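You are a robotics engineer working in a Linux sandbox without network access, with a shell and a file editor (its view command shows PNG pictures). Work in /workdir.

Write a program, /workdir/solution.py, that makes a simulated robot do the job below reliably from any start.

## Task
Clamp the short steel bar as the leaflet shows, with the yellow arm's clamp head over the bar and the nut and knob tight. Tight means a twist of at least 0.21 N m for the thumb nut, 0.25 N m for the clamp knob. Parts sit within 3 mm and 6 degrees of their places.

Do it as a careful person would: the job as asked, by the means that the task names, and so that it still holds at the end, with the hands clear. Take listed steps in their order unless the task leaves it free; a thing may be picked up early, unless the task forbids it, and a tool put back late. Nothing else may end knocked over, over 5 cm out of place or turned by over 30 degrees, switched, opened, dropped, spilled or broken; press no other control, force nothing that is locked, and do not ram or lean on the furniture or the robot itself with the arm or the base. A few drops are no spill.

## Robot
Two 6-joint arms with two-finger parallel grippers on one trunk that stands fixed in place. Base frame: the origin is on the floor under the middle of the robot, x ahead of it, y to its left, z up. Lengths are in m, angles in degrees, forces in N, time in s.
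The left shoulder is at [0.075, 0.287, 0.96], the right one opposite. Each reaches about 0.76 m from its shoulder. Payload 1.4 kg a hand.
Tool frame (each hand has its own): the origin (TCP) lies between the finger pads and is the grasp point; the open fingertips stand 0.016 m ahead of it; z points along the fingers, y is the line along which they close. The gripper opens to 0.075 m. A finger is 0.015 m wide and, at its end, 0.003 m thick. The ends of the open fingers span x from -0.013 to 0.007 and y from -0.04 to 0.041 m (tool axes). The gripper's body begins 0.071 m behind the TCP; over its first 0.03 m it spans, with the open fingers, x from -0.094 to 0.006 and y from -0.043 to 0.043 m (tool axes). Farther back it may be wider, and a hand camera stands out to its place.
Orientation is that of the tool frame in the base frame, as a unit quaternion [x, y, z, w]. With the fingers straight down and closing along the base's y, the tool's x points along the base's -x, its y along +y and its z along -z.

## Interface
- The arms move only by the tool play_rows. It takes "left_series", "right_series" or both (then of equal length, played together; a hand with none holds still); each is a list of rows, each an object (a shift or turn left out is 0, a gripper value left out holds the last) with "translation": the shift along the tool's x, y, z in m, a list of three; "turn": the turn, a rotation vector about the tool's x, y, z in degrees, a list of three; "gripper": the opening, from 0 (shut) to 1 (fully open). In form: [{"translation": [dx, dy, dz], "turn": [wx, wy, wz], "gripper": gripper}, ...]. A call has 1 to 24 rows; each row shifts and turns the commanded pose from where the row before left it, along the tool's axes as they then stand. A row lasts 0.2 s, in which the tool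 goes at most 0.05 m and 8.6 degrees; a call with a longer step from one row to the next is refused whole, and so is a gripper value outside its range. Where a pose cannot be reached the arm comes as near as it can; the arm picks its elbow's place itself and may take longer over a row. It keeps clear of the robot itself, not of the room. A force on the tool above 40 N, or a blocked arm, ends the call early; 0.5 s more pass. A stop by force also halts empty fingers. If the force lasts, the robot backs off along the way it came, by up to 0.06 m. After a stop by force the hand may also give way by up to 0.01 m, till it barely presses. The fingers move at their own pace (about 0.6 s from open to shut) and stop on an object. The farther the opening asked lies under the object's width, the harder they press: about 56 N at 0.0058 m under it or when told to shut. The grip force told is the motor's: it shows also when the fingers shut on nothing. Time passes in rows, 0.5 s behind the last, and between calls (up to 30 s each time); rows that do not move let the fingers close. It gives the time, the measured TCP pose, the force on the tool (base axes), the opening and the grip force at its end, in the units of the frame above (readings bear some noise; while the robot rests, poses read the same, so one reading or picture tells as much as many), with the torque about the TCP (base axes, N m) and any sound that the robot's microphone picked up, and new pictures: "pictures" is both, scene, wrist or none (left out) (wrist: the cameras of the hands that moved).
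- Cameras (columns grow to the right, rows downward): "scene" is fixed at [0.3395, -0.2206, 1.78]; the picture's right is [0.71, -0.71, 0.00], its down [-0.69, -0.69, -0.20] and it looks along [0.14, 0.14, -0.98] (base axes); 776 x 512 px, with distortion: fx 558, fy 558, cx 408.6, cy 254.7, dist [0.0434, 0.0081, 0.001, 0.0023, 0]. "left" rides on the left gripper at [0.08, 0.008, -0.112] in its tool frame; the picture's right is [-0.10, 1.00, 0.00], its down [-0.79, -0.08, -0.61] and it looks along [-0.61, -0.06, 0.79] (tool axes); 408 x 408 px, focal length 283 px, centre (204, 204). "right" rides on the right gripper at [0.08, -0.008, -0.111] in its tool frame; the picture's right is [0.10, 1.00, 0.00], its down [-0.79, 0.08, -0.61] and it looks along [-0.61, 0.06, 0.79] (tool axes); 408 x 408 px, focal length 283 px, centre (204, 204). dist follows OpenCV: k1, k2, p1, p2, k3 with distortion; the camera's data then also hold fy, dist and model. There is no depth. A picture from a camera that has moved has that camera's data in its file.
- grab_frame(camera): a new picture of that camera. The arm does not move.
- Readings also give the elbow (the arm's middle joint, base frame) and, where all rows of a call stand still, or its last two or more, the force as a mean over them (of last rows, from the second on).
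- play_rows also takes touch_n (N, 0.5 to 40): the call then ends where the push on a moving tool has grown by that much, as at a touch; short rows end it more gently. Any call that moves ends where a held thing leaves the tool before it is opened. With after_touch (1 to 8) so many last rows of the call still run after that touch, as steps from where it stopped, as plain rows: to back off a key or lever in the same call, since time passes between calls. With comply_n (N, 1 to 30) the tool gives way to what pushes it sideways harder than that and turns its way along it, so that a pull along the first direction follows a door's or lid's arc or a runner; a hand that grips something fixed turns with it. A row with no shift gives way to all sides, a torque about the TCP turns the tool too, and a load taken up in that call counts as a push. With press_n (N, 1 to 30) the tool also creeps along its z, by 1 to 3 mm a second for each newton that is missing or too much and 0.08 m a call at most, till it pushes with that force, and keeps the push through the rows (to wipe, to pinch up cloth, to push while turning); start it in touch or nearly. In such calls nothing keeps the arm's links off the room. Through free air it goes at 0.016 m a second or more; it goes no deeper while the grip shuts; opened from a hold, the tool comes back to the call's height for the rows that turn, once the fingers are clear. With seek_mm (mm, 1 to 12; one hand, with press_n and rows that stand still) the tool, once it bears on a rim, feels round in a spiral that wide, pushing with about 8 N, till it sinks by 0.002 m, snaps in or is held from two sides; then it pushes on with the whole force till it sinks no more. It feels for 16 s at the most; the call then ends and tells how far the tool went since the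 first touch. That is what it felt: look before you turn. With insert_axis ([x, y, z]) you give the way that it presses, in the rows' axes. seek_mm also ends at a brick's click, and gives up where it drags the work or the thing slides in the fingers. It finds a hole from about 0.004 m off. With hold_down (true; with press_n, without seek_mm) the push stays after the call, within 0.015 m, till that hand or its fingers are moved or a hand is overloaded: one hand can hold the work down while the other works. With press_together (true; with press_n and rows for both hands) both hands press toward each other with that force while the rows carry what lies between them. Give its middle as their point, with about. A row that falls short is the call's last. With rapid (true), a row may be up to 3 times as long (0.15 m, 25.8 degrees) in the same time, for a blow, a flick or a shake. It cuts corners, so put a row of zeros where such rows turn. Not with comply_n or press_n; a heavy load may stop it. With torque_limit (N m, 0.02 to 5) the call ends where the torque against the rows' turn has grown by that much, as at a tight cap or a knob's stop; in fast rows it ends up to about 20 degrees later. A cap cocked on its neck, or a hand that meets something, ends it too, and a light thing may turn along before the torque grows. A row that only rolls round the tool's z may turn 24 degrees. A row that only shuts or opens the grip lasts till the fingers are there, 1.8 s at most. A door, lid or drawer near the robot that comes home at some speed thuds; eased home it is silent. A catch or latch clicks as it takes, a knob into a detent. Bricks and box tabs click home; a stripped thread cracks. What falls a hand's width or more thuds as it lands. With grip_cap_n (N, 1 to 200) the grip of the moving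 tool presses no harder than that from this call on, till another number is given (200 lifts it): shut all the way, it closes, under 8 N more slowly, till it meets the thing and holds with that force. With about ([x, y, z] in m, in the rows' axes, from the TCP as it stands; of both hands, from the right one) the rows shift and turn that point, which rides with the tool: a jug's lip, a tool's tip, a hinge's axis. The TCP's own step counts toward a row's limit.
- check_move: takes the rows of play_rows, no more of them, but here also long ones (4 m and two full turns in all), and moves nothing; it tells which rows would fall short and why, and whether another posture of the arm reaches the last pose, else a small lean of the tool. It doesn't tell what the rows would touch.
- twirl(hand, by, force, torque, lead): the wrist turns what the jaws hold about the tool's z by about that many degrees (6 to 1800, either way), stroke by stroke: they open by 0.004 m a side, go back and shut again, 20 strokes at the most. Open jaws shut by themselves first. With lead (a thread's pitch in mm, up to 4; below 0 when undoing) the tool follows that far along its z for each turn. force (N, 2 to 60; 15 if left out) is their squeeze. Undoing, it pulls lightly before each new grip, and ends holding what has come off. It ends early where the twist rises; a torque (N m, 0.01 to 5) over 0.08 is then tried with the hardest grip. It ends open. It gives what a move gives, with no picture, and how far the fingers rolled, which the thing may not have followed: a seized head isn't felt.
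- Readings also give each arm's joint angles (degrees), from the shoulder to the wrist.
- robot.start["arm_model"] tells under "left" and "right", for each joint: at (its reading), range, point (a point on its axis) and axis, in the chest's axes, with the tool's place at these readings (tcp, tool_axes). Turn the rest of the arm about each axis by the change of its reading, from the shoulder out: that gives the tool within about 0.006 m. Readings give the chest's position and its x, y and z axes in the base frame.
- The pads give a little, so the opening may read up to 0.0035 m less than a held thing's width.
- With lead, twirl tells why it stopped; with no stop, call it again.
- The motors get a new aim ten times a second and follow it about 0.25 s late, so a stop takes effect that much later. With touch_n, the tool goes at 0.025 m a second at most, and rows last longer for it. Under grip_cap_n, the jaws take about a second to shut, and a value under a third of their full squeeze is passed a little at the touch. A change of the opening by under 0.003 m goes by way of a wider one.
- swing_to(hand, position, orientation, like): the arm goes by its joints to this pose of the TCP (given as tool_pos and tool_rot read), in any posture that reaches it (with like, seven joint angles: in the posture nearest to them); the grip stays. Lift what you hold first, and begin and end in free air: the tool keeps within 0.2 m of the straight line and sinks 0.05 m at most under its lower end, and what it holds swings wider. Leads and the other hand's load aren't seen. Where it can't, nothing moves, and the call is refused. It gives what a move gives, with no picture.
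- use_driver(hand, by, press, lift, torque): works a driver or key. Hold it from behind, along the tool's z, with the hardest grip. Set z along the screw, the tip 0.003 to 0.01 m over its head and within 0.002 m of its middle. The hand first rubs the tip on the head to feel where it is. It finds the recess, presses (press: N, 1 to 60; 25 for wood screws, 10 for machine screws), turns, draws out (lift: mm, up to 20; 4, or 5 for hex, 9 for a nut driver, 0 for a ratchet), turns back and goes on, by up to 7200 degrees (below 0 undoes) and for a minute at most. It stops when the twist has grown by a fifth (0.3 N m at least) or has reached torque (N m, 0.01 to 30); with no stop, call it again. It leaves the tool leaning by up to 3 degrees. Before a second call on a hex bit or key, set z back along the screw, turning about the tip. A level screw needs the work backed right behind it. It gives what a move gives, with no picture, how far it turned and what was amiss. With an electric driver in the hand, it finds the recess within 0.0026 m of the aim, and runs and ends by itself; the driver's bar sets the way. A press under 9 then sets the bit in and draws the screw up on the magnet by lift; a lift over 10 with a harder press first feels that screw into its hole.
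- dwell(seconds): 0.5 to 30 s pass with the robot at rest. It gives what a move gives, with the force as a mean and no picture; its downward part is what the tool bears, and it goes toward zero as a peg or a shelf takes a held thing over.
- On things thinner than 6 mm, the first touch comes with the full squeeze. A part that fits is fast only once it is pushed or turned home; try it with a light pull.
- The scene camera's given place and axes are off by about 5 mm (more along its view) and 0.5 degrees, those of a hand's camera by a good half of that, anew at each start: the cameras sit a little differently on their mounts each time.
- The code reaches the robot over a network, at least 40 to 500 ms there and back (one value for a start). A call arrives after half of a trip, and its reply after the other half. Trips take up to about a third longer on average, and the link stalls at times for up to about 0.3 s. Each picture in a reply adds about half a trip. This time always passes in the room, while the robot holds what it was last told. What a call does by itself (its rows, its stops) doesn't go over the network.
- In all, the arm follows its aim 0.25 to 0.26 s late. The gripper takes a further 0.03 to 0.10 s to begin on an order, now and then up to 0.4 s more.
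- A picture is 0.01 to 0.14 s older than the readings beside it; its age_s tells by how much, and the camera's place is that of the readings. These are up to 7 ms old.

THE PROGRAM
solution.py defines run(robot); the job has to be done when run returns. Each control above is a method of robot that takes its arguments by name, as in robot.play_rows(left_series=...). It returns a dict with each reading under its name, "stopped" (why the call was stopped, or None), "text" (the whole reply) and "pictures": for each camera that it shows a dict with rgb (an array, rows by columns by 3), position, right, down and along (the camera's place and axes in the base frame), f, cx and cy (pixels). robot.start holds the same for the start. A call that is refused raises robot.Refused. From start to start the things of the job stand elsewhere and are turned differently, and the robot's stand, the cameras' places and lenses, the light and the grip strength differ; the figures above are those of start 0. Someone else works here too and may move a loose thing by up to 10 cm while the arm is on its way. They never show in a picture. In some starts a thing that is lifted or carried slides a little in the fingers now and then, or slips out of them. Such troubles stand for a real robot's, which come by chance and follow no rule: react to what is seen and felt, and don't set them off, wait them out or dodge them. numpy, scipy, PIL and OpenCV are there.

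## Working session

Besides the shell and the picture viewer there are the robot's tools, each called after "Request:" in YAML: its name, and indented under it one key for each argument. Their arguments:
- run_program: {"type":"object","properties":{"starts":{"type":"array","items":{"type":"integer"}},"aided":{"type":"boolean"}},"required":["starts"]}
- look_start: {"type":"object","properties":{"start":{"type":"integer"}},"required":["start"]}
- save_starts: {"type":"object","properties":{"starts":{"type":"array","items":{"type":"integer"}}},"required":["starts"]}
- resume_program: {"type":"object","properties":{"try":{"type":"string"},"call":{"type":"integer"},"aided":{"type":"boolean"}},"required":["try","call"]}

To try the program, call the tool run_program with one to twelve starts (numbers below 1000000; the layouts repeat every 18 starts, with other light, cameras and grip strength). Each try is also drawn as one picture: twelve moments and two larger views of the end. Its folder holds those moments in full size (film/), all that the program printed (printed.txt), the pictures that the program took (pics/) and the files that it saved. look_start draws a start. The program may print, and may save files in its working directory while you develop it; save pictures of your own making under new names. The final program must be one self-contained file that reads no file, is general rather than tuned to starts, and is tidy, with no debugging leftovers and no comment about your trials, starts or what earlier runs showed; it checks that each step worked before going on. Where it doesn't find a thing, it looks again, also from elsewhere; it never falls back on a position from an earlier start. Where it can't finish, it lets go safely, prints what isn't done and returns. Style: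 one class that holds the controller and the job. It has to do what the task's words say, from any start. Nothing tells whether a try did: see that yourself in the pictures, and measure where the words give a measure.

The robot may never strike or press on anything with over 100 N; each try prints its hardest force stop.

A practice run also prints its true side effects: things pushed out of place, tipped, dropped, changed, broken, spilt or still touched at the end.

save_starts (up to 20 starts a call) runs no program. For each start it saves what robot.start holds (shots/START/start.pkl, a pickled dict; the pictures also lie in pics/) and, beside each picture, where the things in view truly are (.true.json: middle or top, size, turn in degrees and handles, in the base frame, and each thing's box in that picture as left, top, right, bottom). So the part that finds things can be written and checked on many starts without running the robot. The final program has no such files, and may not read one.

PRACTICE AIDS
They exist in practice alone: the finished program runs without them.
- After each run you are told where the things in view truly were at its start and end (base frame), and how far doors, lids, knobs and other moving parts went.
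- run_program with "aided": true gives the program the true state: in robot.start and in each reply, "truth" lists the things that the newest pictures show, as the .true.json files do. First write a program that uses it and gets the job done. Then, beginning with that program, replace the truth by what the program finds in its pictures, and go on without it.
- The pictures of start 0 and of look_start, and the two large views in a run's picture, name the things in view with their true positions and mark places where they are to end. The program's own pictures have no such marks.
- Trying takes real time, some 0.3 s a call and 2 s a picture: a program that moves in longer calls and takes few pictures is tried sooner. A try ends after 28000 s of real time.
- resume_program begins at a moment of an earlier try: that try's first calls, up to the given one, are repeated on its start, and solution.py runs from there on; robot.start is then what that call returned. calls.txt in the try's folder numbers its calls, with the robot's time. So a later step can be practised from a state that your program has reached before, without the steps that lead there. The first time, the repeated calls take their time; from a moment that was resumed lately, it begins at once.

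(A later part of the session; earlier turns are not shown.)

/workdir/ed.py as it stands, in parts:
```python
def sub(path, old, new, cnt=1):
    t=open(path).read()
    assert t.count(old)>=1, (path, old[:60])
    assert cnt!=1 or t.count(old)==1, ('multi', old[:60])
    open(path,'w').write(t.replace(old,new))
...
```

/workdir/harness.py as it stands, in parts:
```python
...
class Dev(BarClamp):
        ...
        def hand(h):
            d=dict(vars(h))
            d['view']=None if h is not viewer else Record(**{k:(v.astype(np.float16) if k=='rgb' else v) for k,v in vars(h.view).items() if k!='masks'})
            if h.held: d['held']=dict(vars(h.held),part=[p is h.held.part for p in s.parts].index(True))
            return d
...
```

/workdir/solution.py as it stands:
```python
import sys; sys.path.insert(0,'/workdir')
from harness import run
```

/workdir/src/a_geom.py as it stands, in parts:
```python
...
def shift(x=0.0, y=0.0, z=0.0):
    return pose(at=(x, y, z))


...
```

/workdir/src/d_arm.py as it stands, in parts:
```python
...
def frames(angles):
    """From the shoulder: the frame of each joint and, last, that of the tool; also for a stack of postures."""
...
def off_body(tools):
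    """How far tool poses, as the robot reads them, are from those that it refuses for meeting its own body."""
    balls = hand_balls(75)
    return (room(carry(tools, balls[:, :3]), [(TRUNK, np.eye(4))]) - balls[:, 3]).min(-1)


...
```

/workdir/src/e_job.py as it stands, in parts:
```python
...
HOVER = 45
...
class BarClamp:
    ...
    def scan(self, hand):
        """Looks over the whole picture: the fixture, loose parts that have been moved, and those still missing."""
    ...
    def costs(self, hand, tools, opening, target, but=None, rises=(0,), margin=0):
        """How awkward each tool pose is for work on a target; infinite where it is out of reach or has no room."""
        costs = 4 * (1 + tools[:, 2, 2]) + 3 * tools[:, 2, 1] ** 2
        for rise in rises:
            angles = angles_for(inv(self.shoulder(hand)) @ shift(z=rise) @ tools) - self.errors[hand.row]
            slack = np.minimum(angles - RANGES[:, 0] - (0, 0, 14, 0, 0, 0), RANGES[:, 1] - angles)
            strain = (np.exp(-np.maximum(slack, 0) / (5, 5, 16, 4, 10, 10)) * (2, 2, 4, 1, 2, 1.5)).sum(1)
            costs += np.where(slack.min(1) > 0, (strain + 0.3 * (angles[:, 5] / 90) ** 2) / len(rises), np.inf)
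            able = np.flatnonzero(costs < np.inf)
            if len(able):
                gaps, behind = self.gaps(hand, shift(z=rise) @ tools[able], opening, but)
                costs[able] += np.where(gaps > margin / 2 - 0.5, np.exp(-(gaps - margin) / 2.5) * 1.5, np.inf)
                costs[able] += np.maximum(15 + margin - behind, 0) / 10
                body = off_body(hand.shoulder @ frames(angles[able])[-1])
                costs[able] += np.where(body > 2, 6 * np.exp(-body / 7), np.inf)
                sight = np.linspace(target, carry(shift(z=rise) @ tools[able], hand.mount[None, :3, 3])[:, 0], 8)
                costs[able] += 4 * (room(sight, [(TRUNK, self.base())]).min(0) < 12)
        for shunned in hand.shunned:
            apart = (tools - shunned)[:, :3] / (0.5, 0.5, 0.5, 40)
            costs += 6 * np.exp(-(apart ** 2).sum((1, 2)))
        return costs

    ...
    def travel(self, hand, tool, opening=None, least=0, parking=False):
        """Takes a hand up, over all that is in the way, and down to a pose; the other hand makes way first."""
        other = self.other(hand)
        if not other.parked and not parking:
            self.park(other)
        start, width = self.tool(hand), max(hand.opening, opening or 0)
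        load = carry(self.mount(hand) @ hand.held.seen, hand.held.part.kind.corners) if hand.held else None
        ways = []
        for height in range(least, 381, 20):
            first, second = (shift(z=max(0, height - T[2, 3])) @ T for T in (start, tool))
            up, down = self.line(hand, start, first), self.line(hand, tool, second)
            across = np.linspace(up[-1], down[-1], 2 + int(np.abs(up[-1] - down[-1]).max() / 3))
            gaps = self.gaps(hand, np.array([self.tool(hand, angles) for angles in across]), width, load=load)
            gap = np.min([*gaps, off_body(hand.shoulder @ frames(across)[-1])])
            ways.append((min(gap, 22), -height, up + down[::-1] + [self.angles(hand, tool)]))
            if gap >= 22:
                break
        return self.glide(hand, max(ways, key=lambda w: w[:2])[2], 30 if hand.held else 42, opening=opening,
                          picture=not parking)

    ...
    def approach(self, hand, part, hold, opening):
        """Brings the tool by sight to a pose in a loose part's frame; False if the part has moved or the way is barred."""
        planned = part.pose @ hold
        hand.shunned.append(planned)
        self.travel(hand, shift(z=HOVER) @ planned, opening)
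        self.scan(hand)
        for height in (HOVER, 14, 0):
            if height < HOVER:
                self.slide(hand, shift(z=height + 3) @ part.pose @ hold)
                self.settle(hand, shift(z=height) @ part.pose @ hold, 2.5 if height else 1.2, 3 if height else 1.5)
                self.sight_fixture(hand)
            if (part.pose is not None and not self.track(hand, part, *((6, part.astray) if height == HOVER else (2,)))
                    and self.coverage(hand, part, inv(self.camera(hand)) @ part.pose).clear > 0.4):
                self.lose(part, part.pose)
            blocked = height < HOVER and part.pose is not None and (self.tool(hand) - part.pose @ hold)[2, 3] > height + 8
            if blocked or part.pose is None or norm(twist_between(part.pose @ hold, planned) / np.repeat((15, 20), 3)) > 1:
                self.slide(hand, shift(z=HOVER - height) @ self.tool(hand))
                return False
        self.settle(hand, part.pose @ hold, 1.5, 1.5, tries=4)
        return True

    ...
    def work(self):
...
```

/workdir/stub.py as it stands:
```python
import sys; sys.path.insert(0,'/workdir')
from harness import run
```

```bash
cd /workdir && cat t29.py && python3 t29.py 2>&1 | tail -30; cat ed.py; cat ev; cat o; cat sm; cat t11.py
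```

```text
from harness import *
import re,glob
for f in sorted(glob.glob('runs/0[23]*/replies.txt')):
    for blk in open(f).read().split('\n# '):
        m=re.search(r'(left|right) hand out of reach.*',blk)
        if m and 'body' in m.group(0):
            h=m.group(1); g=lambda k:json.loads(re.search(h+'_'+k+r': (\[.*?\])',blk).group(1))
            T=pose(Rotation.from_quat(g('tool_rot')).as_matrix(),1000*np.array(g('tool_pos'))); balls=hand_balls(75); pts=carry(T,balls[:,:3]); d=room(pts,[(TRUNK,np.eye(4))])-balls[:,3]
            print(f[5:16],blk[:4],h[0],T[:3,3].round(),'z',T[:3,2].round(2),'x',T[:3,0].round(2),'gap %.0f'%d.min(),balls[d.argmin()].round(),pts[d.argmin()].round(),g('joint angles'),m.group(0)[-34:])
033_start2/ 6 pl l [200.  96. 818.] z [-0.3  -0.17 -0.94] x [-0.78 -0.53  0.34] gap 14 [ 4. 39. 15.  2.] [171. 124. 806.] [34.1, 18.7, 0.0, 130.0, 40.5, 72.0, 66.5] ; short by 0.01 m and 0.0 degrees)
034_start2/ 6 pl l [201.  95. 821.] z [-0.3  -0.18 -0.94] x [-0.78 -0.53  0.35] gap 14 [ 4. 39. 15.  2.] [171. 123. 809.] [34.1, 18.2, 0.0, 129.9, 40.9, 71.7, 66.7]  short by 0.013 m and 0.0 degrees)
038_start11 100  l [202. 199. 874.] z [-0.35 -0.56 -0.75] x [-0.25 -0.72  0.65] gap 7 [-4. 39. 15.  2.] [162. 210. 864.] [-6.5, 11.8, 0.0, 138.6, 58.2, 58.9, 53.3]  short by 0.041 m and 0.0 degrees)
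038_start11 116  r [190. 192. 876.] z [-0.25  0.13 -0.96] x [-0.87  0.4   0.28] gap 10 [  4. -39.  15.   2.] [166. 160. 863.] [65.1, 59.0, 0.0, 44.4, 75.9, 73.5, 89.8]  short by 0.041 m and 0.0 degrees)
038_start11 119  r [190. 192. 874.] z [-0.25  0.13 -0.96] x [-0.87  0.4   0.28] gap 9 [  4. -39.  15.   2.] [166. 161. 860.] [65.1, 59.0, 0.0, 44.9, 75.3, 73.5, 89.7]  short by 0.004 m and 0.0 degrees)
038_start11 121  r [189. 192. 874.] z [-0.25  0.13 -0.96] x [-0.87  0.39  0.28] gap 9 [  4. -39.  15.   2.] [166. 161. 860.] [65.2, 59.0, 0.0, 44.9, 75.3, 73.5, 89.8]  short by 0.034 m and 1.0 degrees)
038_start11 131  l [200. 200. 874.] z [-0.35 -0.56 -0.75] x [-0.25 -0.72  0.65] gap 6 [-4. 39. 15.  2.] [161. 211. 864.] [-6.8, 11.9, 0.0, 138.7, 58.4, 59.0, 52.8]  short by 0.039 m and 0.0 degrees)
038_start11 144  r [196. 184. 875.] z [-0.46  0.23 -0.86] x [-0.78  0.36  0.52] gap 13 [  4. -39.  15.   2.] [170. 154. 864.] [60.1, 60.0, 0.0, 49.0, 73.3, 59.1, 84.2]  short by 0.038 m and 0.0 degrees)
038_start11 149  r [188. 192. 881.] z [-0.25  0.14 -0.96] x [-0.87  0.39  0.29] gap 11 [  4. -39.  15.   2.] [165. 160. 867.] [65.2, 58.0, 0.0, 45.4, 75.5, 73.4, 89.9]  short by 0.004 m and 0.0 degrees)
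038_start11 152  r [188. 191. 875.] z [-0.25  0.13 -0.96] x [-0.87  0.4   0.28] gap 8 [  4. -39.  15.   2.] [164. 160. 861.] [65.2, 58.0, 0.0, 46.7, 74.4, 73.4, 89.9]  short by 0.004 m and 0.0 degrees)
038_start11 154  r [187. 191. 873.] z [-0.25  0.13 -0.96] x [-0.87  0.4   0.29] gap 7 [  4. -39.  15.   2.] [164. 159. 860.] [65.3, 58.0, 0.0, 47.1, 74.1, 73.4, 90.0]  short by 0.033 m and 1.0 degrees)
def sub(path, old, new, cnt=1):
    t=open(path).read()
    assert t.count(old)>=1, (path, old[:60])
    assert cnt!=1 or t.count(old)==1, ('multi', old[:60])
    open(path,'w').write(t.replace(old,new))
def between(path, a, b, new):
    t=open(path).read(); i=t.index(a); j=t.index(b,i) if b else len(t)
    open(path,'w').write(t[:i]+new+t[j:])
A,B,C,D,Ej=['/workdir/src/'+x for x in('a_geom.py','b_shapes.py','c_fit.py','d_arm.py','e_job.py')]
#!/bin/bash
# ev n : events of the last n runs
for d in $(ls -d /workdir/runs/* | tail -${1:-1}); do echo "== $d"; grep -E "${P:-FORCED|left the tool|stopped in|out of reach|Error|Trouble|REFUSED|relay\) [0-9]|pick False|sits False|<rake_plan|>put_back|CHECKPOINT end |w7[45]\.[0-9] *$}" $d/out.txt | grep -v "torque_limit" | sed 's/=== CHECKPOINT/CK/; s/^ *//; s/play_rows//' | cut -c1-${W:-110}; done
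#!/bin/bash
# o [pattern] : latest run's log from the first line that matches
d=${D:-$(ls -d /workdir/runs/* | tail -1)}; echo $d
awk -v p="${1:-.}" 'f||$0~p{f=1;print}' $d/out.txt | cut -c1-${W:-220} | head -${2:-80}
#!/bin/bash
# sm n : summary of the last n runs
for d in $(ls -d /workdir/runs/* | tail -${1:-1}); do echo "== $d"; grep -E "${P:-CHECKPOINT|stopped|out of reach|Error|Trouble|Dropped|REFUSED|<plan|pick False|track .* False}" $d/out.txt | sed 's/=== CHECKPOINT/CK/; s/^ *//' | cut -c1-${W:-130}; done
from harness import *
import glob
s=offline(None); s.log=lambda *a:None
def setup(s,n):
    th=json.load(open(f'shots/{n}/pics/000_scene.true.json')); th=th['things'] if isinstance(th,dict) else th
    for c in('left','right'):
        o=json.load(open(f'shots/{n}/pics/000_{c}.true.json')); o=o['things'] if isinstance(o,dict) else o
        th+=[t for t in o if t['centre'] not in [u['centre'] for u in th]]
    if not any('clamp arm' in t['name'] for t in th): th.append(dict(name='clamp arm',centre=[.543,-.19,.832],axis=[0,-1.,0]))
    F=trueF(th); s.fixture=F; s.frame=FIXTURE+carriage_solids(PARKED)
    for p in s.parts: p.pose=None
    for t in th:
        for p in s.parts:
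            if p.pose is None and NAMES.get(p.name,p.name)==t['name']:
                c=carry(inv(F),np.array(t['centre'])*1e3); p.pose=pose(Z*(t['yaw']-heading(F[:3,0])),(c[0],c[1],{'steel bar':7.7,'index pin':2}.get(p.name,0))); break
    s.part('holder').pose=shift(185,0,0)
    return F
if __name__=='__main__':
  for n in range(18):
    F=setup(s,n); o=f'{n:2d} '
    for p in s.parts[:-1]:
        if p.name in('steel bar',): p.pose=None; continue
        if p.pose is None: o+=f'| {p.name[:5]} ?'; continue
        d=[norm((F@p.pose)[:2,3]-h.shoulder[:2,3]) for h in s.hands]
        c=[s.grasps(h,p,p.pose,22) for h in s.hands] if 0 else None
        w,p.pose=p.pose,None
        c=[s.grasps(h,p,w,16)[0] for h in s.hands]; p.pose=None
        i=int(c[1].min()<c[0].min())
        o+=f'|{p.name.split()[-1][:4]} {"LR"[i]}{min(d):.0f} {p.kind.grips[c[i].argmin()].lean} {c[i].min():.0f}'
    print(o)
```

```bash
cd /workdir && python3 t11.py > /tmp/a.txt; python3 - <<'P'
from ed import *
sub(Ej,"np.where(body > 2, 6 * np.exp(-body / 7), np.inf)","np.where(body > 12, 6 * np.exp((10 - body) / 5), np.inf)")
sub(Ej,"""        self.travel(hand, shift(z=HOVER) @ planned, opening)
        self.scan(hand)
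        for height in""","""        arrived = self.travel(hand, shift(z=HOVER) @ planned, opening)
        self.scan(hand)
        if not arrived:
            return False
        for height in""")
sub(Ej,"off_body(hand.shoulder @ frames(across)[-1])])","off_body(hand.shoulder @ frames(across)[-1]) - 10])")
P
python3 t11.py > /tmp/b.txt; cat /tmp/a.txt; echo; cat /tmp/b.txt
```

```text
Traceback (most recent call last):
ValueError: not enough values to unpack (expected 2, got 0)

During handling of the above exception, another exception occurred:

Traceback (most recent call last):
  File "/workdir/t11.py", line 27, in <module>
    c=[s.grasps(h,p,w,16)[0] for h in s.hands]; p.pose=None
       ~~~~~~~~^^^^^^^^^^
  File "<string>", line 415, in grasps
  File "<string>", line 397, in costs
  File "<string>", line 382, in gaps
  File "<string>", line 148, in room
numpy.linalg.LinAlgError: 0-dimensional array given. Array must be at least two-dimensional
Traceback (most recent call last):
ValueError: not enough values to unpack (expected 2, got 0)

During handling of the above exception, another exception occurred:

Traceback (most recent call last):
  File "/workdir/t11.py", line 27, in <module>
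    c=[s.grasps(h,p,w,16)[0] for h in s.hands]; p.pose=None
       ~~~~~~~~^^^^^^^^^^
  File "<string>", line 415, in grasps
  File "<string>", line 397, in costs
  File "<string>", line 382, in gaps
  File "<string>", line 148, in room
numpy.linalg.LinAlgError: 0-dimensional array given. Array must be at least two-dimensional
```

```bash
cd /workdir && cat > cfg.py <<'P'
def job(s):
    s.work()
P
cp stub.py solution.py
```

```text
(no output)
```

Request:
run_program:
  starts: [11,12,0,1,4,5]
  aided: true

```text
start 11: the program ran to its end; ended at 1113 s after 570 calls; force stops 0; side effects: none; picture: runs/039_start11/film.png
truly, at the start (base frame, m): vee block middle [0.244, 0.062, 0.755], turned -115.0 degrees; vee block middle [0.347, 0.278, 0.755], turned 104.0 degrees; end stop middle [0.195, 0.182, 0.753], turned -24.0 degrees; short steel bar middle [0.326, 0.148, 0.76], turned -45.0 degrees; index pin middle [0.601, -0.141, 0.767], turned -45.0 degrees; small ram middle [0.644, -0.184, 0.776], turned -45.0 degrees; thumb nut middle [0.535, -0.173, 0.748], turned -90.0 degrees; clamp knob middle [0.717, -0.197, 0.754], turned 47.0 degrees; small clamp arm middle [0.447, 0.108, 0.832], slid to 0.0 (shut 0.0, open 0.164); leaflet middle [0.635, 0.292, 0.873], turned -50.0 degrees
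truly, at the end (base frame, m): vee block middle [0.518, -0.005, 0.767], turned 135.0 degrees; vee block middle [0.465, -0.058, 0.767], turned 135.0 degrees; end stop middle [0.425, -0.097, 0.765], turned 135.0 degrees; short steel bar middle [0.491, -0.032, 0.782], turned -45.0 degrees; index pin middle [0.574, 0.049, 0.851], turned 4.0 degrees; thumb nut middle [0.414, -0.109, 0.785], turned -75.0 degrees; clamp knob middle [0.492, -0.032, 0.86], turned -97.0 degrees; shaft collar middle [0.12, 0.523, 0.748], turned -45.0 degrees; leaflet middle [0.635, 0.292, 0.873], turned -50.0 degrees; flat parts box right side middle [-0.05, 0.527, 0.741], turned to 0.0 degrees (shut 90.0, open 0.0)
truly, parts that move: small clamp arm slides from 0 (shut) to 164 (open) mm: 0 at the start, 0 to 131 on the way, 130.9 at the end; flat parts box right back ear turns from 90 (shut) to 0 (open) degrees: 0 at the start, 0 to 0 on the way, 0 at the end; flat parts box right lid wing turns from 90 (shut) to 0 (open) degrees: 0 at the start, 0 to 0 on the way, 0 at the end; flat parts box right side turns from 90 (shut) to 0 (open) degrees: 0 at the start, 0 to 0 on the way, 0 at the end
The bar is clamped.

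start 12: the program ran to its end; ended at 1163 s after 534 calls; force stops 0; side effects: none; picture: runs/039_start12/film.png
truly, at the start (base frame, m): vee block middle [0.339, 0.24, 0.755], turned -14.0 degrees; vee block middle [0.216, 0.064, 0.755], turned -123.0 degrees; short steel bar middle [0.361, 0.113, 0.76], turned -45.0 degrees; index pin middle [0.636, -0.177, 0.767], turned -45.0 degrees; small ram middle [0.679, -0.219, 0.776], turned -45.0 degrees; thumb nut middle [0.653, -0.328, 0.748], turned -27.0 degrees; clamp knob middle [0.545, -0.237, 0.754], turned 38.0 degrees; small clamp arm middle [0.483, 0.073, 0.832], slid to 0.0 (shut 0.0, open 0.164); leaflet middle [0.593, 0.25, 0.873], turned -45.0 degrees
truly, at the end (base frame, m): vee block middle [0.5, -0.094, 0.767], turned -45.0 degrees; vee block middle [0.554, -0.04, 0.767], turned 135.0 degrees; end stop middle [0.46, -0.133, 0.765], turned -45.0 degrees; short steel bar middle [0.526, -0.068, 0.782], turned -45.0 degrees; thumb nut middle [0.449, -0.145, 0.785], turned 13.0 degrees; clamp knob middle [0.527, -0.067, 0.86], turned -119.0 degrees; shaft collar middle [0.155, 0.488, 0.748], turned -45.0 degrees; flat parts box right back ear middle [0.043, 0.549, 0.741], turned to 0.0 degrees (shut 90.0, open 0.0); flat parts box right lid wing middle [0.093, 0.613, 0.741], turned to 0.0 degrees (shut 90.0, open 0.0); flat parts box right side middle [-0.015, 0.492, 0.741], turned to 0.0 degrees (shut 90.0, open 0.0); leaflet middle [0.593, 0.25, 0.873], turned -45.0 degrees; leaflet middle [0.236, 0.78, 0.873], turned -45.0 degrees; flat parts box right front ear middle [-0.074, 0.432, 0.741], turned to -0.0 degrees (shut 90.0, open 0.0)
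truly, parts that move: small clamp arm slides from 0 (shut) to 164 (open) mm: 0 at the start, 0 to 130.5 on the way, 129.9 at the end; flat parts box right back ear turns from 90 (shut) to 0 (open) degrees: 0 at the start, 0 to 0 on the way, 0 at the end; flat parts box right lid wing turns from 90 (shut) to 0 (open) degrees: 0 at the start, 0 to 0 on the way, 0 at the end; flat parts box right side turns from 90 (shut) to 0 (open) degrees: 0 at the start, 0 to 0 on the way, 0 at the end; flat parts box right front ear turns from 90 (shut) to 0 (open) degrees: -0 at the start, -0 to -0 on the way, -0 at the end
The bar is clamped.

start 0: the program ran to its end; ended at 910 s after 434 calls; force stops 0; side effects: none; picture: runs/039_start0/film.png
truly, at the start (base frame, m): vee block middle [0.281, 0.017, 0.755], turned 48.0 degrees; vee block middle [0.231, 0.169, 0.755], turned -17.0 degrees; end stop middle [0.43, 0.236, 0.753], turned -115.0 degrees; short steel bar middle [0.361, 0.113, 0.76], turned -45.0 degrees; index pin middle [0.636, -0.177, 0.767], turned -45.0 degrees; small ram middle [0.679, -0.219, 0.776], turned -45.0 degrees; thumb nut middle [0.588, -0.274, 0.748], turned -10.0 degrees; clamp knob middle [0.67, -0.344, 0.754], turned -77.0 degrees; small clamp arm middle [0.483, 0.073, 0.832], slid to 0.0 (shut 0.0, open 0.164)
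truly, at the end (base frame, m): vee block middle [0.554, -0.04, 0.767], turned -45.0 degrees; vee block middle [0.5, -0.094, 0.767], turned 135.0 degrees; end stop middle [0.46, -0.133, 0.765], turned 135.0 degrees; short steel bar middle [0.526, -0.068, 0.783], turned -45.0 degrees; index pin middle [0.608, 0.014, 0.851], turned 3.0 degrees; small ram middle [0.527, -0.067, 0.831], turned -6.0 degrees; thumb nut middle [0.449, -0.145, 0.785], turned 11.0 degrees; clamp knob middle [0.935, -0.372, 0.76], turned 151.0 degrees; shaft collar middle [0.155, 0.488, 0.748], turned -45.0 degrees; flat parts box right back ear middle [0.043, 0.549, 0.741], turned to 0.0 degrees (shut 90.0, open 0.0); flat parts box right lid wing middle [0.093, 0.613, 0.741], turned to 0.0 degrees (shut 90.0, open 0.0); flat parts box right side middle [-0.015, 0.492, 0.741], turned to 0.0 degrees (shut 90.0, open 0.0); leaflet middle [0.236, 0.78, 0.873], turned -45.0 degrees
truly, parts that move: small clamp arm slides from 0 (shut) to 164 (open) mm: 0 at the start, 0 to 132 on the way, 130.3 at the end; flat parts box right back ear turns from 90 (shut) to 0 (open) degrees: 0 at the start, 0 to 0 on the way, 0 at the end; flat parts box right lid wing turns from 90 (shut) to 0 (open) degrees: 0 at the start, 0 to 0 on the way, 0 at the end; flat parts box right side turns from 90 (shut) to 0 (open) degrees: 0 at the start, 0 to 0 on the way, 0 at the end; flat parts box right front ear turns from 90 (shut) to 0 (open) degrees: -0 at the start, -0 to -0 on the way, -0 at the end
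Stopped: the clamp knob was not found. Not done: clamp knob tight.

start 1: the program ran to its end; ended at 1296 s after 671 calls; force stops 0; side effects: none; picture: runs/039_start1/film.png
truly, at the start (base frame, m): vee block middle [0.329, 0.34, 0.755], turned -94.0 degrees; vee block middle [0.256, 0.147, 0.755], turned -67.0 degrees; end stop middle [0.206, 0.241, 0.753], turned 86.0 degrees; short steel bar middle [0.361, 0.183, 0.76], turned -45.0 degrees; index pin middle [0.636, -0.106, 0.767], turned -45.0 degrees; small ram middle [0.679, -0.148, 0.776], turned -45.0 degrees; thumb nut middle [0.534, -0.162, 0.748], turned -137.0 degrees; clamp knob middle [0.699, -0.011, 0.754], turned -61.0 degrees; small clamp arm middle [0.483, 0.143, 0.832], slid to 0.0 (shut 0.0, open 0.164); leaflet middle [0.608, 0.319, 0.873], turned -49.0 degrees; steel pinion middle [0.099, 0.488, 0.748], turned -45.0 degrees
truly, at the end (base frame, m): vee block middle [0.5, -0.023, 0.767], turned 135.0 degrees; vee block middle [0.554, 0.031, 0.767], turned -45.0 degrees; end stop middle [0.46, -0.062, 0.765], turned -45.0 degrees; short steel bar middle [0.526, 0.003, 0.782], turned -45.0 degrees; index pin middle [0.608, 0.085, 0.851], turned -35.0 degrees; thumb nut middle [0.449, -0.074, 0.785], turned -115.0 degrees; clamp knob middle [0.526, 0.004, 0.86], turned 109.0 degrees; shaft collar middle [0.155, 0.559, 0.748], turned -45.0 degrees; leaflet middle [0.608, 0.319, 0.873], turned -49.0 degrees; flat parts box right side middle [-0.015, 0.562, 0.741], turned to 0.0 degrees (shut 90.0, open 0.0)
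truly, parts that move: small clamp arm slides from 0 (shut) to 164 (open) mm: 0 at the start, 0 to 130.4 on the way, 129.1 at the end; flat parts box right back ear turns from 90 (shut) to 0 (open) degrees: 0 at the start, 0 to 0 on the way, 0 at the end; flat parts box right side turns from 90 (shut) to 0 (open) degrees: 0 at the start, 0 to 0 on the way, 0 at the end; flat parts box right lid wing turns from 90 (shut) to 0 (open) degrees: 0 at the start, 0 to 0 on the way, 0 at the end; flat parts box right front ear turns from 90 (shut) to 0 (open) degrees: -0 at the start, -0 to -0 on the way, -0 at the end
The bar is clamped.

start 4: the program ran to its end; ended at 1227 s after 567 calls; force stops 0; side effects: none; picture: runs/039_start4/film.png
truly, at the start (base frame, m): vee block middle [0.22, 0.052, 0.755], turned 3.0 degrees; vee block middle [0.263, 0.191, 0.755], turned 178.0 degrees; end stop middle [0.274, 0.31, 0.753], turned 168.0 degrees; short steel bar middle [0.326, 0.148, 0.76], turned -45.0 degrees; index pin middle [0.601, -0.141, 0.767], turned -45.0 degrees; small ram middle [0.644, -0.184, 0.776], turned -45.0 degrees; thumb nut middle [0.619, -0.263, 0.748], turned -63.0 degrees; clamp knob middle [0.666, -0.033, 0.754], turned -73.0 degrees; small clamp arm middle [0.447, 0.108, 0.832], slid to 0.0 (shut 0.0, open 0.164); leaflet middle [0.531, 0.299, 0.873], turned -48.0 degrees
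truly, at the end (base frame, m): vee block middle [0.518, -0.005, 0.767], turned -45.0 degrees; vee block middle [0.464, -0.058, 0.767], turned 135.0 degrees; end stop middle [0.425, -0.099, 0.765], turned -45.0 degrees; short steel bar middle [0.491, -0.032, 0.782], turned -45.0 degrees; index pin middle [0.573, 0.049, 0.851], turned 5.0 degrees; thumb nut middle [0.414, -0.109, 0.785], turned -32.0 degrees; clamp knob middle [0.492, -0.033, 0.86], turned 123.0 degrees; leaflet middle [0.531, 0.299, 0.873], turned -48.0 degrees; flat parts box right back ear middle [0.007, 0.585, 0.741], turned to 0.0 degrees (shut 90.0, open 0.0); flat parts box right lid wing middle [0.057, 0.648, 0.741], turned to 0.0 degrees (shut 90.0, open 0.0)
truly, parts that move: small clamp arm slides from 0 (shut) to 164 (open) mm: 0 at the start, 0 to 131.3 on the way, 131.3 at the end; flat parts box right back ear turns from 90 (shut) to 0 (open) degrees: 0 at the start, 0 to 0 on the way, 0 at the end; flat parts box right lid wing turns from 90 (shut) to 0 (open) degrees: 0 at the start, 0 to 0 on the way, 0 at the end; flat parts box right side turns from 90 (shut) to 0 (open) degrees: 0 at the start, 0 to 0 on the way, 0 at the end
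The bar is clamped.

start 5: the program ran to its end; ended at 1622 s after 729 calls; force stops 0; side effects: none; picture: runs/039_start5/film.png
truly, at the start (base frame, m): vee block middle [0.301, 0.201, 0.755], turned 26.0 degrees; vee block middle [0.195, 0.072, 0.755], turned 87.0 degrees; end stop middle [0.192, 0.186, 0.753], turned -61.0 degrees; short steel bar middle [0.326, 0.148, 0.76], turned -45.0 degrees; index pin middle [0.601, -0.141, 0.767], turned -45.0 degrees; small ram middle [0.644, -0.184, 0.776], turned -45.0 degrees; thumb nut middle [0.712, -0.224, 0.748], turned 102.0 degrees; clamp knob middle [0.506, -0.232, 0.754], turned 156.0 degrees; small clamp arm middle [0.447, 0.108, 0.832], slid to 0.0 (shut 0.0, open 0.164); leaflet middle [0.641, 0.237, 0.873], turned -37.0 degrees
truly, at the end (base frame, m): vee block middle [0.464, -0.059, 0.767], turned -45.0 degrees; vee block middle [0.519, -0.005, 0.767], turned 135.0 degrees; end stop middle [0.425, -0.098, 0.765], turned 135.0 degrees; short steel bar middle [0.491, -0.032, 0.782], turned -45.0 degrees; index pin middle [0.573, 0.049, 0.851], turned 1.0 degrees; thumb nut middle [0.414, -0.109, 0.785], turned 58.0 degrees; clamp knob middle [0.493, -0.033, 0.86], turned -16.0 degrees; shaft collar middle [0.12, 0.523, 0.748], turned -45.0 degrees
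truly, parts that move: small clamp arm slides from 0 (shut) to 164 (open) mm: 0 at the start, 0 to 131.7 on the way, 131.6 at the end; flat parts box right lid wing turns from 90 (shut) to 0 (open) degrees: 0 at the start, 0 to 0 on the way, 0 at the end; flat parts box right side turns from 90 (shut) to 0 (open) degrees: 0 at the start, 0 to 0 on the way, 0 at the end; flat parts box right back ear turns from 90 (shut) to 0 (open) degrees: 0 at the start, 0 to 0 on the way, 0 at the end
The bar is clamped.
```

```bash
cd /workdir; ./ev 6; D=runs/039_start0 ./o "CHECKPOINT ram" 70
```

```text
== /workdir/runs/039_start0
<plan move(left lean10 w28 cost8.9 to<-245.0 -110.0 0.1 y30 t0> relay) 4.9s
#390   <219.7 -55.1 181.3 y-121 t33> F [-12.4  -0.8  -2.9] w0.0 stopped in row 9 (right hand): the held thing 
#392  {'grip_cap_n': 200} <218.7 -54.7 176.2 y-121 t32> F [5.  0.7 0.3] w74.7  
Trouble the clamp knob was not found
#432  {'grip_cap_n': 200} <-291.8 100.8 118.1 y153 t10> F [-0.4 -0.9  0.8] w74.9  
CK end call 434 clock 909.4 cpu 149
== /workdir/runs/039_start1
<rake_plan rake(right cost10.7 way[-15. -26.  -0.] <141.4 126.2 37.4 y165 t62>) 3.8s
<plan move(left lean-5 w25 cost7.6 to<-245.0 -110.0 -0.5 y30 t0> relay) 3.9s
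<plan move(left lean-15 w28 cost4.9 to<-245.0 -110.0 0.1 y30 t0> relay) 4.5s
<pick False 3.5s
#669  {'grip_cap_n': 200} <-2.6 -7.4 166.5 y-100 t34> F [3.8 3.1 1.5] w74.8  
CK end call 671 clock 1296.2 cpu 180
== /workdir/runs/039_start11
<plan move(left lean-25 w64 cost6.9 to<-135.0 -75.0 12.1 y-90 t0> relay) 4.6s
#86  {'grip_cap_n': 200} <-135.0 -79.1 40.2 y90 t26> F [0.9 0.5 1. ] w75.0  
#568  {'grip_cap_n': 200} <-0.0 -3.5 175.1 y-83 t15> F [1.2 0.3 0.4] w75.0  
CK end call 570 clock 1112.9 cpu 142
== /workdir/runs/039_start12
<plan move(left lean-15 w45 cost6.9 to<-245.0 -110.0 -0.5 y30 t0> relay) 4.7s
<plan move(left lean-20 w64 cost6.0 to<-244.3 -108.7 1.2 y60 t5> relay) 3.3s
#103  {'grip_cap_n': 200} <-243.7 -108.5 28.1 y-120 t14> F [0.3 0.  0.4] w74.8  
#532  {'grip_cap_n': 200} <-0.3 -4.9 170.7 y-101 t20> F [4.3 2.4 1.4] w74.9  
CK end call 534 clock 1162.5 cpu 148
== /workdir/runs/039_start4
<rake_plan rake(right cost9.3 way[-11.3 -64.   -0. ] <128.3 142.4 40.0 y180 t50>) 5.4s
<plan move(left lean-10 w25 cost6.6 to<-135.0 -75.0 11.5 y0 t0> relay) 4.3s
<pick False 2.0s
<plan move(right lean-20 w25 cost6.8 to<-135.0 -75.0 11.5 y0 t0> relay) 3.7s
<pick False 1.6s
<pick False 1.3s
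#114   <-373.3 44.5 252.9 y-56 t41> F [-0.4  0.3  1.9] w0.0 stopped in row 9 (right hand): the held thing left
#116  {'grip_cap_n': 200} <-373.0 44.5 252.4 y-56 t41> F [-1.4 -4.3 -2.4] w74.9  
#565  {'grip_cap_n': 200} <1.4 -5.1 170.9 y-85 t15> F [-0.4  1.  -0.4] w74.7  
CK end call 567 clock 1226.8 cpu 167
== /workdir/runs/039_start5
<plan move(left lean-20 w45 cost15.4 to<-135.0 -75.0 11.5 y0 t0> relay) 3.8s
#38   <-60.8 -13.8 148.8 y-180 t20> F [ 6.1 -4.7 -0.4] w0.1 stopped in row 8 (left hand): the held thing left 
#40  {'grip_cap_n': 200} <-61.4 -13.9 149.0 y-180 t20> F [-3.2  2.2 -1.4] w74.9  
<plan move(left lean-80 w45 cost14.3 to<-61.8 -57.4 24.2 y120 t90> relay) 14.4s
<pick False 2.5s
<plan move(right lean-130 w25 cost16.1 to<-119.8 -75.0 34.2 y-99 t90> relay) 12.6s
<pick False 2.8s
<pick False 3.0s
<plan move(right lean150 w25 cost16.8 to<-118.6 -75.0 36.7 y-0 t85> relay) 14.3s
<plan move(right lean55 w25 cost8.6 to<-75.0 -65.0 11.5 y60 t0> relay) 12.9s
#84  {'grip_cap_n': 200} <-89.0 -77.0 56.7 y-121 t56> F [-0.8  0.8  2.5] w75.0  
<plan move(left lean-25 w28 cost7.4 to<-135.0 -75.0 12.1 y-0 t0> relay) 3.7s
#510   <123.6 -97.7 179.4 y-112 t22> F [7.7 2.7 1.1] w0.3 stopped in row 9 (right hand): the held thing left t
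#512  {'grip_cap_n': 200} <122.4 -97.6 177.8 y-112 t22> F [-2.8 -0.4 -1.8] w75.3  
<plan move(right lean105 w40 cost8.2 to<-135.0 -88.6 32.1 y180 t90> relay) 9.5s
<pick False 1.6s
#727  {'grip_cap_n': 200} <1.4 0.9 173.8 y-93 t15> F [4.1 1.  1.5] w75.0  
CK end call 729 clock 1622.3 cpu 274
runs/039_start0
=== CHECKPOINT ram_in_the_clamp_head call 372 clock 745.9 cpu 119
>screw_on clamp knob <0.2 0.0 113.6 y0 t0> 106.30 @372
 >install clamp knob <0.2 0.0 113.6 y0 t0> fn sweep=80 @372
  >search clamp knob @372
  >plan clamp knob <0.2 0.0 113.6 y0 t0> 80 22 @372
  <plan move(right lean35 w40 cost2.9 to<0.2 0.0 113.6 y-160 t0> direct) 0.2s
  >pick clamp knob move(right lean35 w40 cost2.9 to<0.2 0.0 113.6 y-160 t0> direct) @372
   travel @373 right <298.6 -98.9 74.7 y-140 t35> True
    sight_fixture False @373 0.0s
     = clamp knob <298.0 -93.9 0.0 y0 t0> up0 sh0.45 cov0.97 ev33 true [297.1 -94.6  14. ] y-32 t0 err [ 0.9  0.7 -0.3]
   settle True @375 [ 1.9 -1.4  1.2]
   sight_fixture False @376 0.1s
     = clamp knob <299.2 -95.1 0.0 y0 t0> up0 sh0.43 cov1.00 ev30 true [297.1 -94.6  14. ] y-32 t0 err [ 2.2 -0.5 -0.3]
   settle False @385 [ 0.2 -2.  -2.4]
   sight_fixture False @386 0.0s
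     = clamp knob <299.5 -95.0 0.0 y0 t0> up0 sh0.43 cov0.99 ev29 true [297.1 -94.6  14. ] y-32 t0 err [ 2.4 -0.3 -0.3]
   settle True @387 [-0.1 -1.2  0.3]
   #388 play_rows {'grip_cap_n': 200} <294.7 -99.9 29.9 y-140 t35> F [-3.1 -0.8 -0.6] w37.7  
   >lift right @388
     load <299.0 -94.7 41.7 y130 t0> inhand [-1.1  0.1 -0.  -0.3 -1.5  0.4] w37.7 true [297.1 -96.   55. ] y-33 t0 err [1.8 1.3 0.4]
   <lift True 0.4s
  <pick True 2.4s
  >start_thread right <0.2 0.0 113.6 y-160 t0> @389
    #390 play_rows  <219.7 -55.1 181.3 y-121 t33> F [-12.4  -0.8  -2.9] w0.0 stopped in row 9 (right hand): the held thing left the tool; the commanded pose is now the measured one heard: thud | stopped in row 9 (right h
     #391 swing_to  <218.9 -53.5 178.2 y-121 t33> F [-1.3 -0.6  0.2] w0.0  
    #392 play_rows {'grip_cap_n': 200} <218.7 -54.7 176.2 y-121 t32> F [5.  0.7 0.3] w74.7  
   sight_fixture False @393 0.1s
  >search clamp knob @393
   >look_at [222.4 -48.5   0. ] 300 skip=0 @393
    travel @394 right <151.7 -118.2 144.8 y-131 t30> True
      fix fit(0.63 49) tool moved [-0.4  0.1  0. ]
   >look_at [200   0   0] 300 skip=0 @394
    travel @395 right <135.1 -75.1 144.8 y-126 t30> True
      fix fit(0.64 74) tool moved [-0.2  0.3  0.3]
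   >look_at [ 200 -110    0] 300 skip=0 @395
    travel @396 right <144.6 -157.1 159.8 y-133 t20> True
      fix fit(0.63 71) tool moved [1.  0.1 0.3]
   >look_at [200 120   0] 300 skip=0 @396
    travel @397 right <131.0 18.4 125.4 y-120 t40> True
      fix fit(0.63 79) tool moved [-1.   0.  -0.2]
   >look_at [-60   0   0] 300 skip=0 @397
    travel @398 right <-82.1 -69.3 159.8 y-101 t20> True
      fix fit(0.62 227) tool moved [-1.4  0.2  0.4]
   >look_at [ -60 -110    0] 300 skip=0 @398
    travel @399 right <-78.7 -150.0 169.9 y-105 t10> True
      fix fit(0.68 327) tool moved [ 0.5 -0.5 -0. ]
   >look_at [-60 120   0] 300 skip=0 @399
    travel @400 right <-83.7 23.6 144.8 y-99 t30> True
      fix fit(0.59 332) tool moved [0.  0.1 0.2]
   >look_at [-310    0    0] 300 skip=0 @400
    travel @401 right <-296.4 -71.4 159.8 y-73 t20> True
      fix fit(0.62 90) tool moved [-1.2 -0.1 -0.5]
   >look_at [-310 -110    0] 300 skip=0 @401
    travel @402 right <-287.1 -147.8 169.9 y-48 t10> True
     sight_fixture False @402 0.2s
   >look_at [-310  120    0] 300 skip=0 @402
      travel @403 right <50.3 -413.3 284.3 y-161 t5> True
    travel @404 left <-317.4 106.3 174.3 y-147 t0> True
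      fix fit(0.51 61) tool moved [1.4 0.4 0.2]
   >look_at [222.4 -48.5   0. ] 340 skip=3 @404
      travel @405 left <-505.7 143.7 285.3 y-105 t5> True
    travel @406 right <153.0 -116.7 191.3 y-131 t20> True
      fix fit(0.58 45) tool moved [-1.1 -0.1 -0.1]
   >look_at [200   0   0] 340 skip=3 @406
    travel @407 right <65.5 -80.4 146.6 y-146 t40> True
      fix fit(0.60 111) tool moved [-0.6  0.6  0.5]
   >look_at [ 200 -110    0] 340 skip=3 @407
    travel @408 right <186.4 -206.3 191.3 y-93 t20> True
      fix fit(0.59 159) tool moved [0.  0.1 0.1]
   >look_at [200 120   0] 340 skip=3 @408
```

```bash
cd /workdir && grep -H "left the tool" runs/0[0-9]*/out.txt | grep -v FORCED | sed 's/runs\///; s/out.txt://; s/play_rows//; s/  */ /g' | cut -c1-120; D=runs/039_start5 ./o "#38 " 110 | grep -v "settle\|sight_fix\|fix fit" | cut -c1-170
```

```text
022_start0/ #12 <-227.5 -110.2 73.4 y4 t30> F [-0.7 -0.7 0.1] w0.2 stopped in row 6 (right hand): the held thing left th
023_start0/ #14 <-227.6 -112.4 73.8 y4 t30> F [0. 0.1 0.1] w0.0 stopped in row 6 (right hand): the held thing left the t
025_start2/ #15 <-363.4 52.9 78.2 y-70 t32> F [-0.1 0. -1. ] w0.3 stopped in row 6 (right hand): the held thing left the
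033_start2/ #61 <3.4 -41.4 66.5 y-89 t42> F [-0.5 0.5 1.1] w0.0 stopped in row 7 (right hand): the held thing left the t
033_start3/ #47 <-242.7 -88.9 71.3 y126 t10> F [-0.2 0.4 0.4] w0.0 stopped in row 6 (left hand): the held thing left the
033_start4/ #95 <-382.6 76.9 73.1 y-56 t10> F [ 1. 0.4 -0.5] w0.0 stopped in row 6 (left hand): the held thing left the 
034_start1/ #117 <-386.0 -48.9 74.1 y-139 t15> F [ 0.5 -0.3 0.9] w0.0 stopped in row 6 (left hand): the held thing left 
038_start5/ #72 <-211.2 40.3 179.2 y-38 t25> F [-6.8 -8.2 -3. ] w0.0 stopped in row 9 (right hand): the held thing left 
039_start0/ #390 <219.7 -55.1 181.3 y-121 t33> F [-12.4 -0.8 -2.9] w0.0 stopped in row 9 (right hand): the held thing le
039_start4/ #114 <-373.3 44.5 252.9 y-56 t41> F [-0.4 0.3 1.9] w0.0 stopped in row 9 (right hand): the held thing left t
039_start5/ #38 <-60.8 -13.8 148.8 y-180 t20> F [ 6.1 -4.7 -0.4] w0.1 stopped in row 8 (left hand): the held thing left 
039_start5/ #510 <123.6 -97.7 179.4 y-112 t22> F [7.7 2.7 1.1] w0.3 stopped in row 9 (right hand): the held thing left t
runs/039_start5
   #38 play_rows  <-60.8 -13.8 148.8 y-180 t20> F [ 6.1 -4.7 -0.4] w0.1 stopped in row 8 (left hand): the held thing left the tool; the commanded pose is now the measured
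    #39 swing_to  <-62.0 -14.2 147.7 y-180 t20> F [-3.3  3.4 -1.8] w0.1  
   #40 play_rows {'grip_cap_n': 200} <-61.4 -13.9 149.0 y-180 t20> F [-3.2  2.2 -1.4] w74.9  
   = vee block <-96.0 -81.5 23.6 y-149 t90> up90 sh0.58 cov0.97 ev11 true [-104.5  -67.8   27. ] y-150 t180 err [ 0.7 -0.7 -3.2]
 >search vee block @41
 >plan vee block <0.0 38.0 12.0 y0 t0> 0 22 @41
 <plan move(left lean-80 w45 cost14.3 to<-61.8 -57.4 24.2 y120 t90> relay) 14.4s
 >pick vee block move(left lean-80 w45 cost14.3 to<-61.8 -57.4 24.2 y120 t90> relay) @41
  travel @42 left <-106.8 -63.8 76.4 y121 t10> True
    = vee block <-105.5 -68.8 41.8 y30 t2> up178 sh0.78 cov0.96 ev33 true [-104.5  -67.8   27. ] y-150 t180 err [-0.7 -1.6 -0.4]
 <pick False 2.5s
 >search vee block @43
 >plan vee block <0.0 38.0 12.0 y0 t0> 0 22 @43
 <plan move(right lean-130 w25 cost16.1 to<-119.8 -75.0 34.2 y-99 t90> relay) 12.6s
 >pick vee block move(right lean-130 w25 cost16.1 to<-119.8 -75.0 34.2 y-99 t90> relay) @43
    travel @44 left <-457.7 143.5 284.7 y-111 t3> True
  travel @45 right <-123.4 -80.0 72.9 y-147 t50> True
    = vee block <-105.2 -69.2 12.1 y29 t1> up1 sh0.65 cov0.99 ev75 true [-104.5  -67.8   27. ] y-150 t180 err [-1.  -1.6  0.3]
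 <pick False 2.8s
 >search vee block @46
 >plan vee block <0.0 38.0 12.0 y0 t0> 0 22 @46
 <plan move(right lean25 w45 cost2.4 to<0.0 38.0 12.0 y180 t0> direct) 0.2s
 >pick vee block move(right lean25 w45 cost2.4 to<0.0 38.0 12.0 y180 t0> direct) @46
  travel @47 right <-103.5 -73.6 81.8 y-61 t25> True
    = vee block <-105.1 -68.9 42.1 y30 t1> up179 sh0.83 cov0.99 ev82 true [-104.5  -67.8   27. ] y-150 t180 err [-0.7 -0.8 -0.1]
 <pick False 3.0s
 >search vee block @48
 >plan vee block <0.0 38.0 12.0 y0 t0> 0 22 @48
 <plan move(right lean150 w25 cost16.8 to<-118.6 -75.0 36.7 y-0 t85> relay) 14.3s
 >pick vee block move(right lean150 w25 cost16.8 to<-118.6 -75.0 36.7 y-0 t85> relay) @48
  travel @49 right <-119.7 -77.0 76.8 y29 t30> True
    = vee block <-105.7 -68.6 43.0 y30 t1> up179 sh0.63 cov1.00 ev32 true [-104.5  -67.8   27. ] y-150 t180 err [-1.3 -0.5  0.8]
    = vee block <-105.8 -68.5 43.6 y30 t0> up180 sh0.67 cov1.00 ev35 true [-104.5  -67.8   27. ] y-150 t180 err [-1.2 -0.6  1.4]
    = vee block <-105.8 -68.3 43.8 y30 t1> up179 sh0.74 cov1.00 ev40 true [-104.5  -67.8   27. ] y-150 t180 err [-1.3 -0.8  1.6]
  #57 play_rows {'grip_cap_n': 200} <-121.2 -77.2 33.7 y31 t29> F [-0.9 -1.6  1.5] w24.9  
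  >lift right @57
    load <-105.2 -69.3 82.8 y30 t2> inhand [-0.   0.   0.   1.1  0.2 -0.1] w24.9 true [-104.5  -69.2   65. ] y-149 t179 err [-0.7 -0.6  2.6]
  <lift True 0.2s
 <pick True 3.9s
 >set_down right <-118.6 -75.0 36.7 y-0 t85> @58
  travel @59 right <-130.6 -74.8 75.6 y0 t55> True
   load <-116.6 -72.6 54.2 y7 t84> inhand [-0.   0.4  0.1 -0.4  0.3 -0.4] w24.9 true [-132.1  -71.3   51. ] y-174 t96 err [ 0.4 -1.5  1.7]
  >poise right <-118.6 -75.0 40.7 y-0 t85> 1 @59
    load <-117.7 -75.0 37.8 y2 t85> inhand [-0.   0.1  0.   0.9  0.3 -0.6] w24.9 true [-133.5  -74.1   36. ] y-180 t96 err [ 0.7 -1.   0.5]
  >bear right <-118.6 -75.0 36.7 y-0 t85> @64
    load <-118.8 -75.4 37.5 y1 t85> inhand [-0.   0.1  0.   0.8  0.3 -0.7] w24.9 true [-133.5  -74.1   36. ] y178 t96 err [-0.4 -1.3  0.2]
 #71 play_rows {'grip_cap_n': 200} <-131.4 -74.9 54.7 y0 t56> F [-4.4 -1.2  1.1] w42.6  
   = vee block <-118.2 -75.3 35.5 y18 t89> up91 sh0.62 cov0.89 ev37 true [-132.1  -74.1   34. ] y-1 t90 err [-1.2 -1.1  1.3]
 >search vee block @72
 >plan vee block <0.0 38.0 12.0 y0 t0> 0 22 @72
 <plan move(right lean55 w25 cost8.6 to<-75.0 -65.0 11.5 y60 t0> relay) 12.9s
 >pick vee block move(right lean55 w25 cost8.6 to<-75.0 -65.0 11.5 y60 t0> relay) @72
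  travel @73 right <-139.7 -75.2 101.7 y-0 t36> True
    = vee block <-118.1 -75.3 36.0 y28 t89> up91 sh0.71 cov1.00 ev30 true [-132.1  -74.1   34. ] y-1 t90 err [-1.2 -1.1  1.8]
    = vee block <-118.2 -75.1 36.7 y4 t89> up91 sh0.70 cov0.99 ev29 true [-132.1  -74.1   34. ] y-1 t90 err [-1.3 -0.8  2.5]
    = vee block <-118.3 -75.1 37.2 y-21 t89> up91 sh0.80 cov0.98 ev34 true [-132.1  -74.1   34. ] y-1 t90 err [-1.3 -0.7  3. ]
  #80 play_rows {'grip_cap_n': 200} <-140.0 -74.1 57.8 y-1 t36> F [ 0.2 -2.2 -0.1] w24.8  
  >lift right @80
    load <-119.2 -73.4 76.0 y-18 t89> inhand [ 0.   0.  -0.  -0.7 -0.1  0.1] w24.8 true [-133.5  -72.7   73. ] y95 t90 err [-0.9 -0.5  2.8]
  <lift True 0.2s
 <pick True 3.8s
 >set_down right <-75.0 -65.0 11.5 y60 t0> @81
  travel @83 right <-85.5 -82.9 54.7 y-120 t55> True
   #84 play_rows {'grip_cap_n': 200} <-89.0 -77.0 56.7 y-121 t56> F [-0.8  0.8  2.5] w75.0  
   = vee block <-76.2 -68.2 11.9 y56 t0> up0 sh0.71 cov0.97 ev81 true [-75.6 -67.1  27. ] y-124 t0 err [-0.8 -1.2  0.1]
 >search vee block @85
 >plan vee block <0.0 38.0 12.0 y0 t0> 0 22 @85
 <plan move(left lean20 w25 cost2.3 to<0.0 38.0 12.0 y0 t0> direct) 0.2s
 >pick vee block move(left lean20 w25 cost2.3 to<0.0 38.0 12.0 y0 t0> direct) @85
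    travel @86 right <96.7 -411.1 284.3 y-161 t6> True
  travel @87 left <-86.4 -83.5 81.8 y-124 t20> True
    = vee block <-76.3 -67.6 11.8 y56 t0> up0 sh0.55 cov1.00 ev57 true [-75.6 -67.1  27. ] y-124 t0 err [-0.8 -0.5  0. ]
    = vee block <-76.2 -67.8 12.0 y56 t1> up1 sh0.57 cov0.99 ev50 true [-75.6 -67.1  27. ] y-124 t0 err [-0.5 -0.6  0.2]
    = vee block <-76.3 -67.9 12.2 y56 t1> up1 sh0.52 cov0.99 ev42 true [-75.6 -67.1  27. ] y-124 t0 err [-0.6 -0.7  0.4]
  #94 play_rows {'grip_cap_n': 200} <-86.2 -82.9 38.3 y-124 t19> F [-3.   2.7  0.6] w24.3  
  >lift left @94
    load <-78.5 -68.1 52.1 y56 t1> inhand [-0.2  0.2  0.1  0.3 -0.7 -0.9] w24.3 true [-78.4 -67.1  66. ] y-124 t1 err [ 0.2 -0.9  1.3]
  <lift True 0.3s
 <pick True 5.0s
 >insert left <0.0 38.0 12.0 y0 t0> mouths=[4.5] short=0 @95
```

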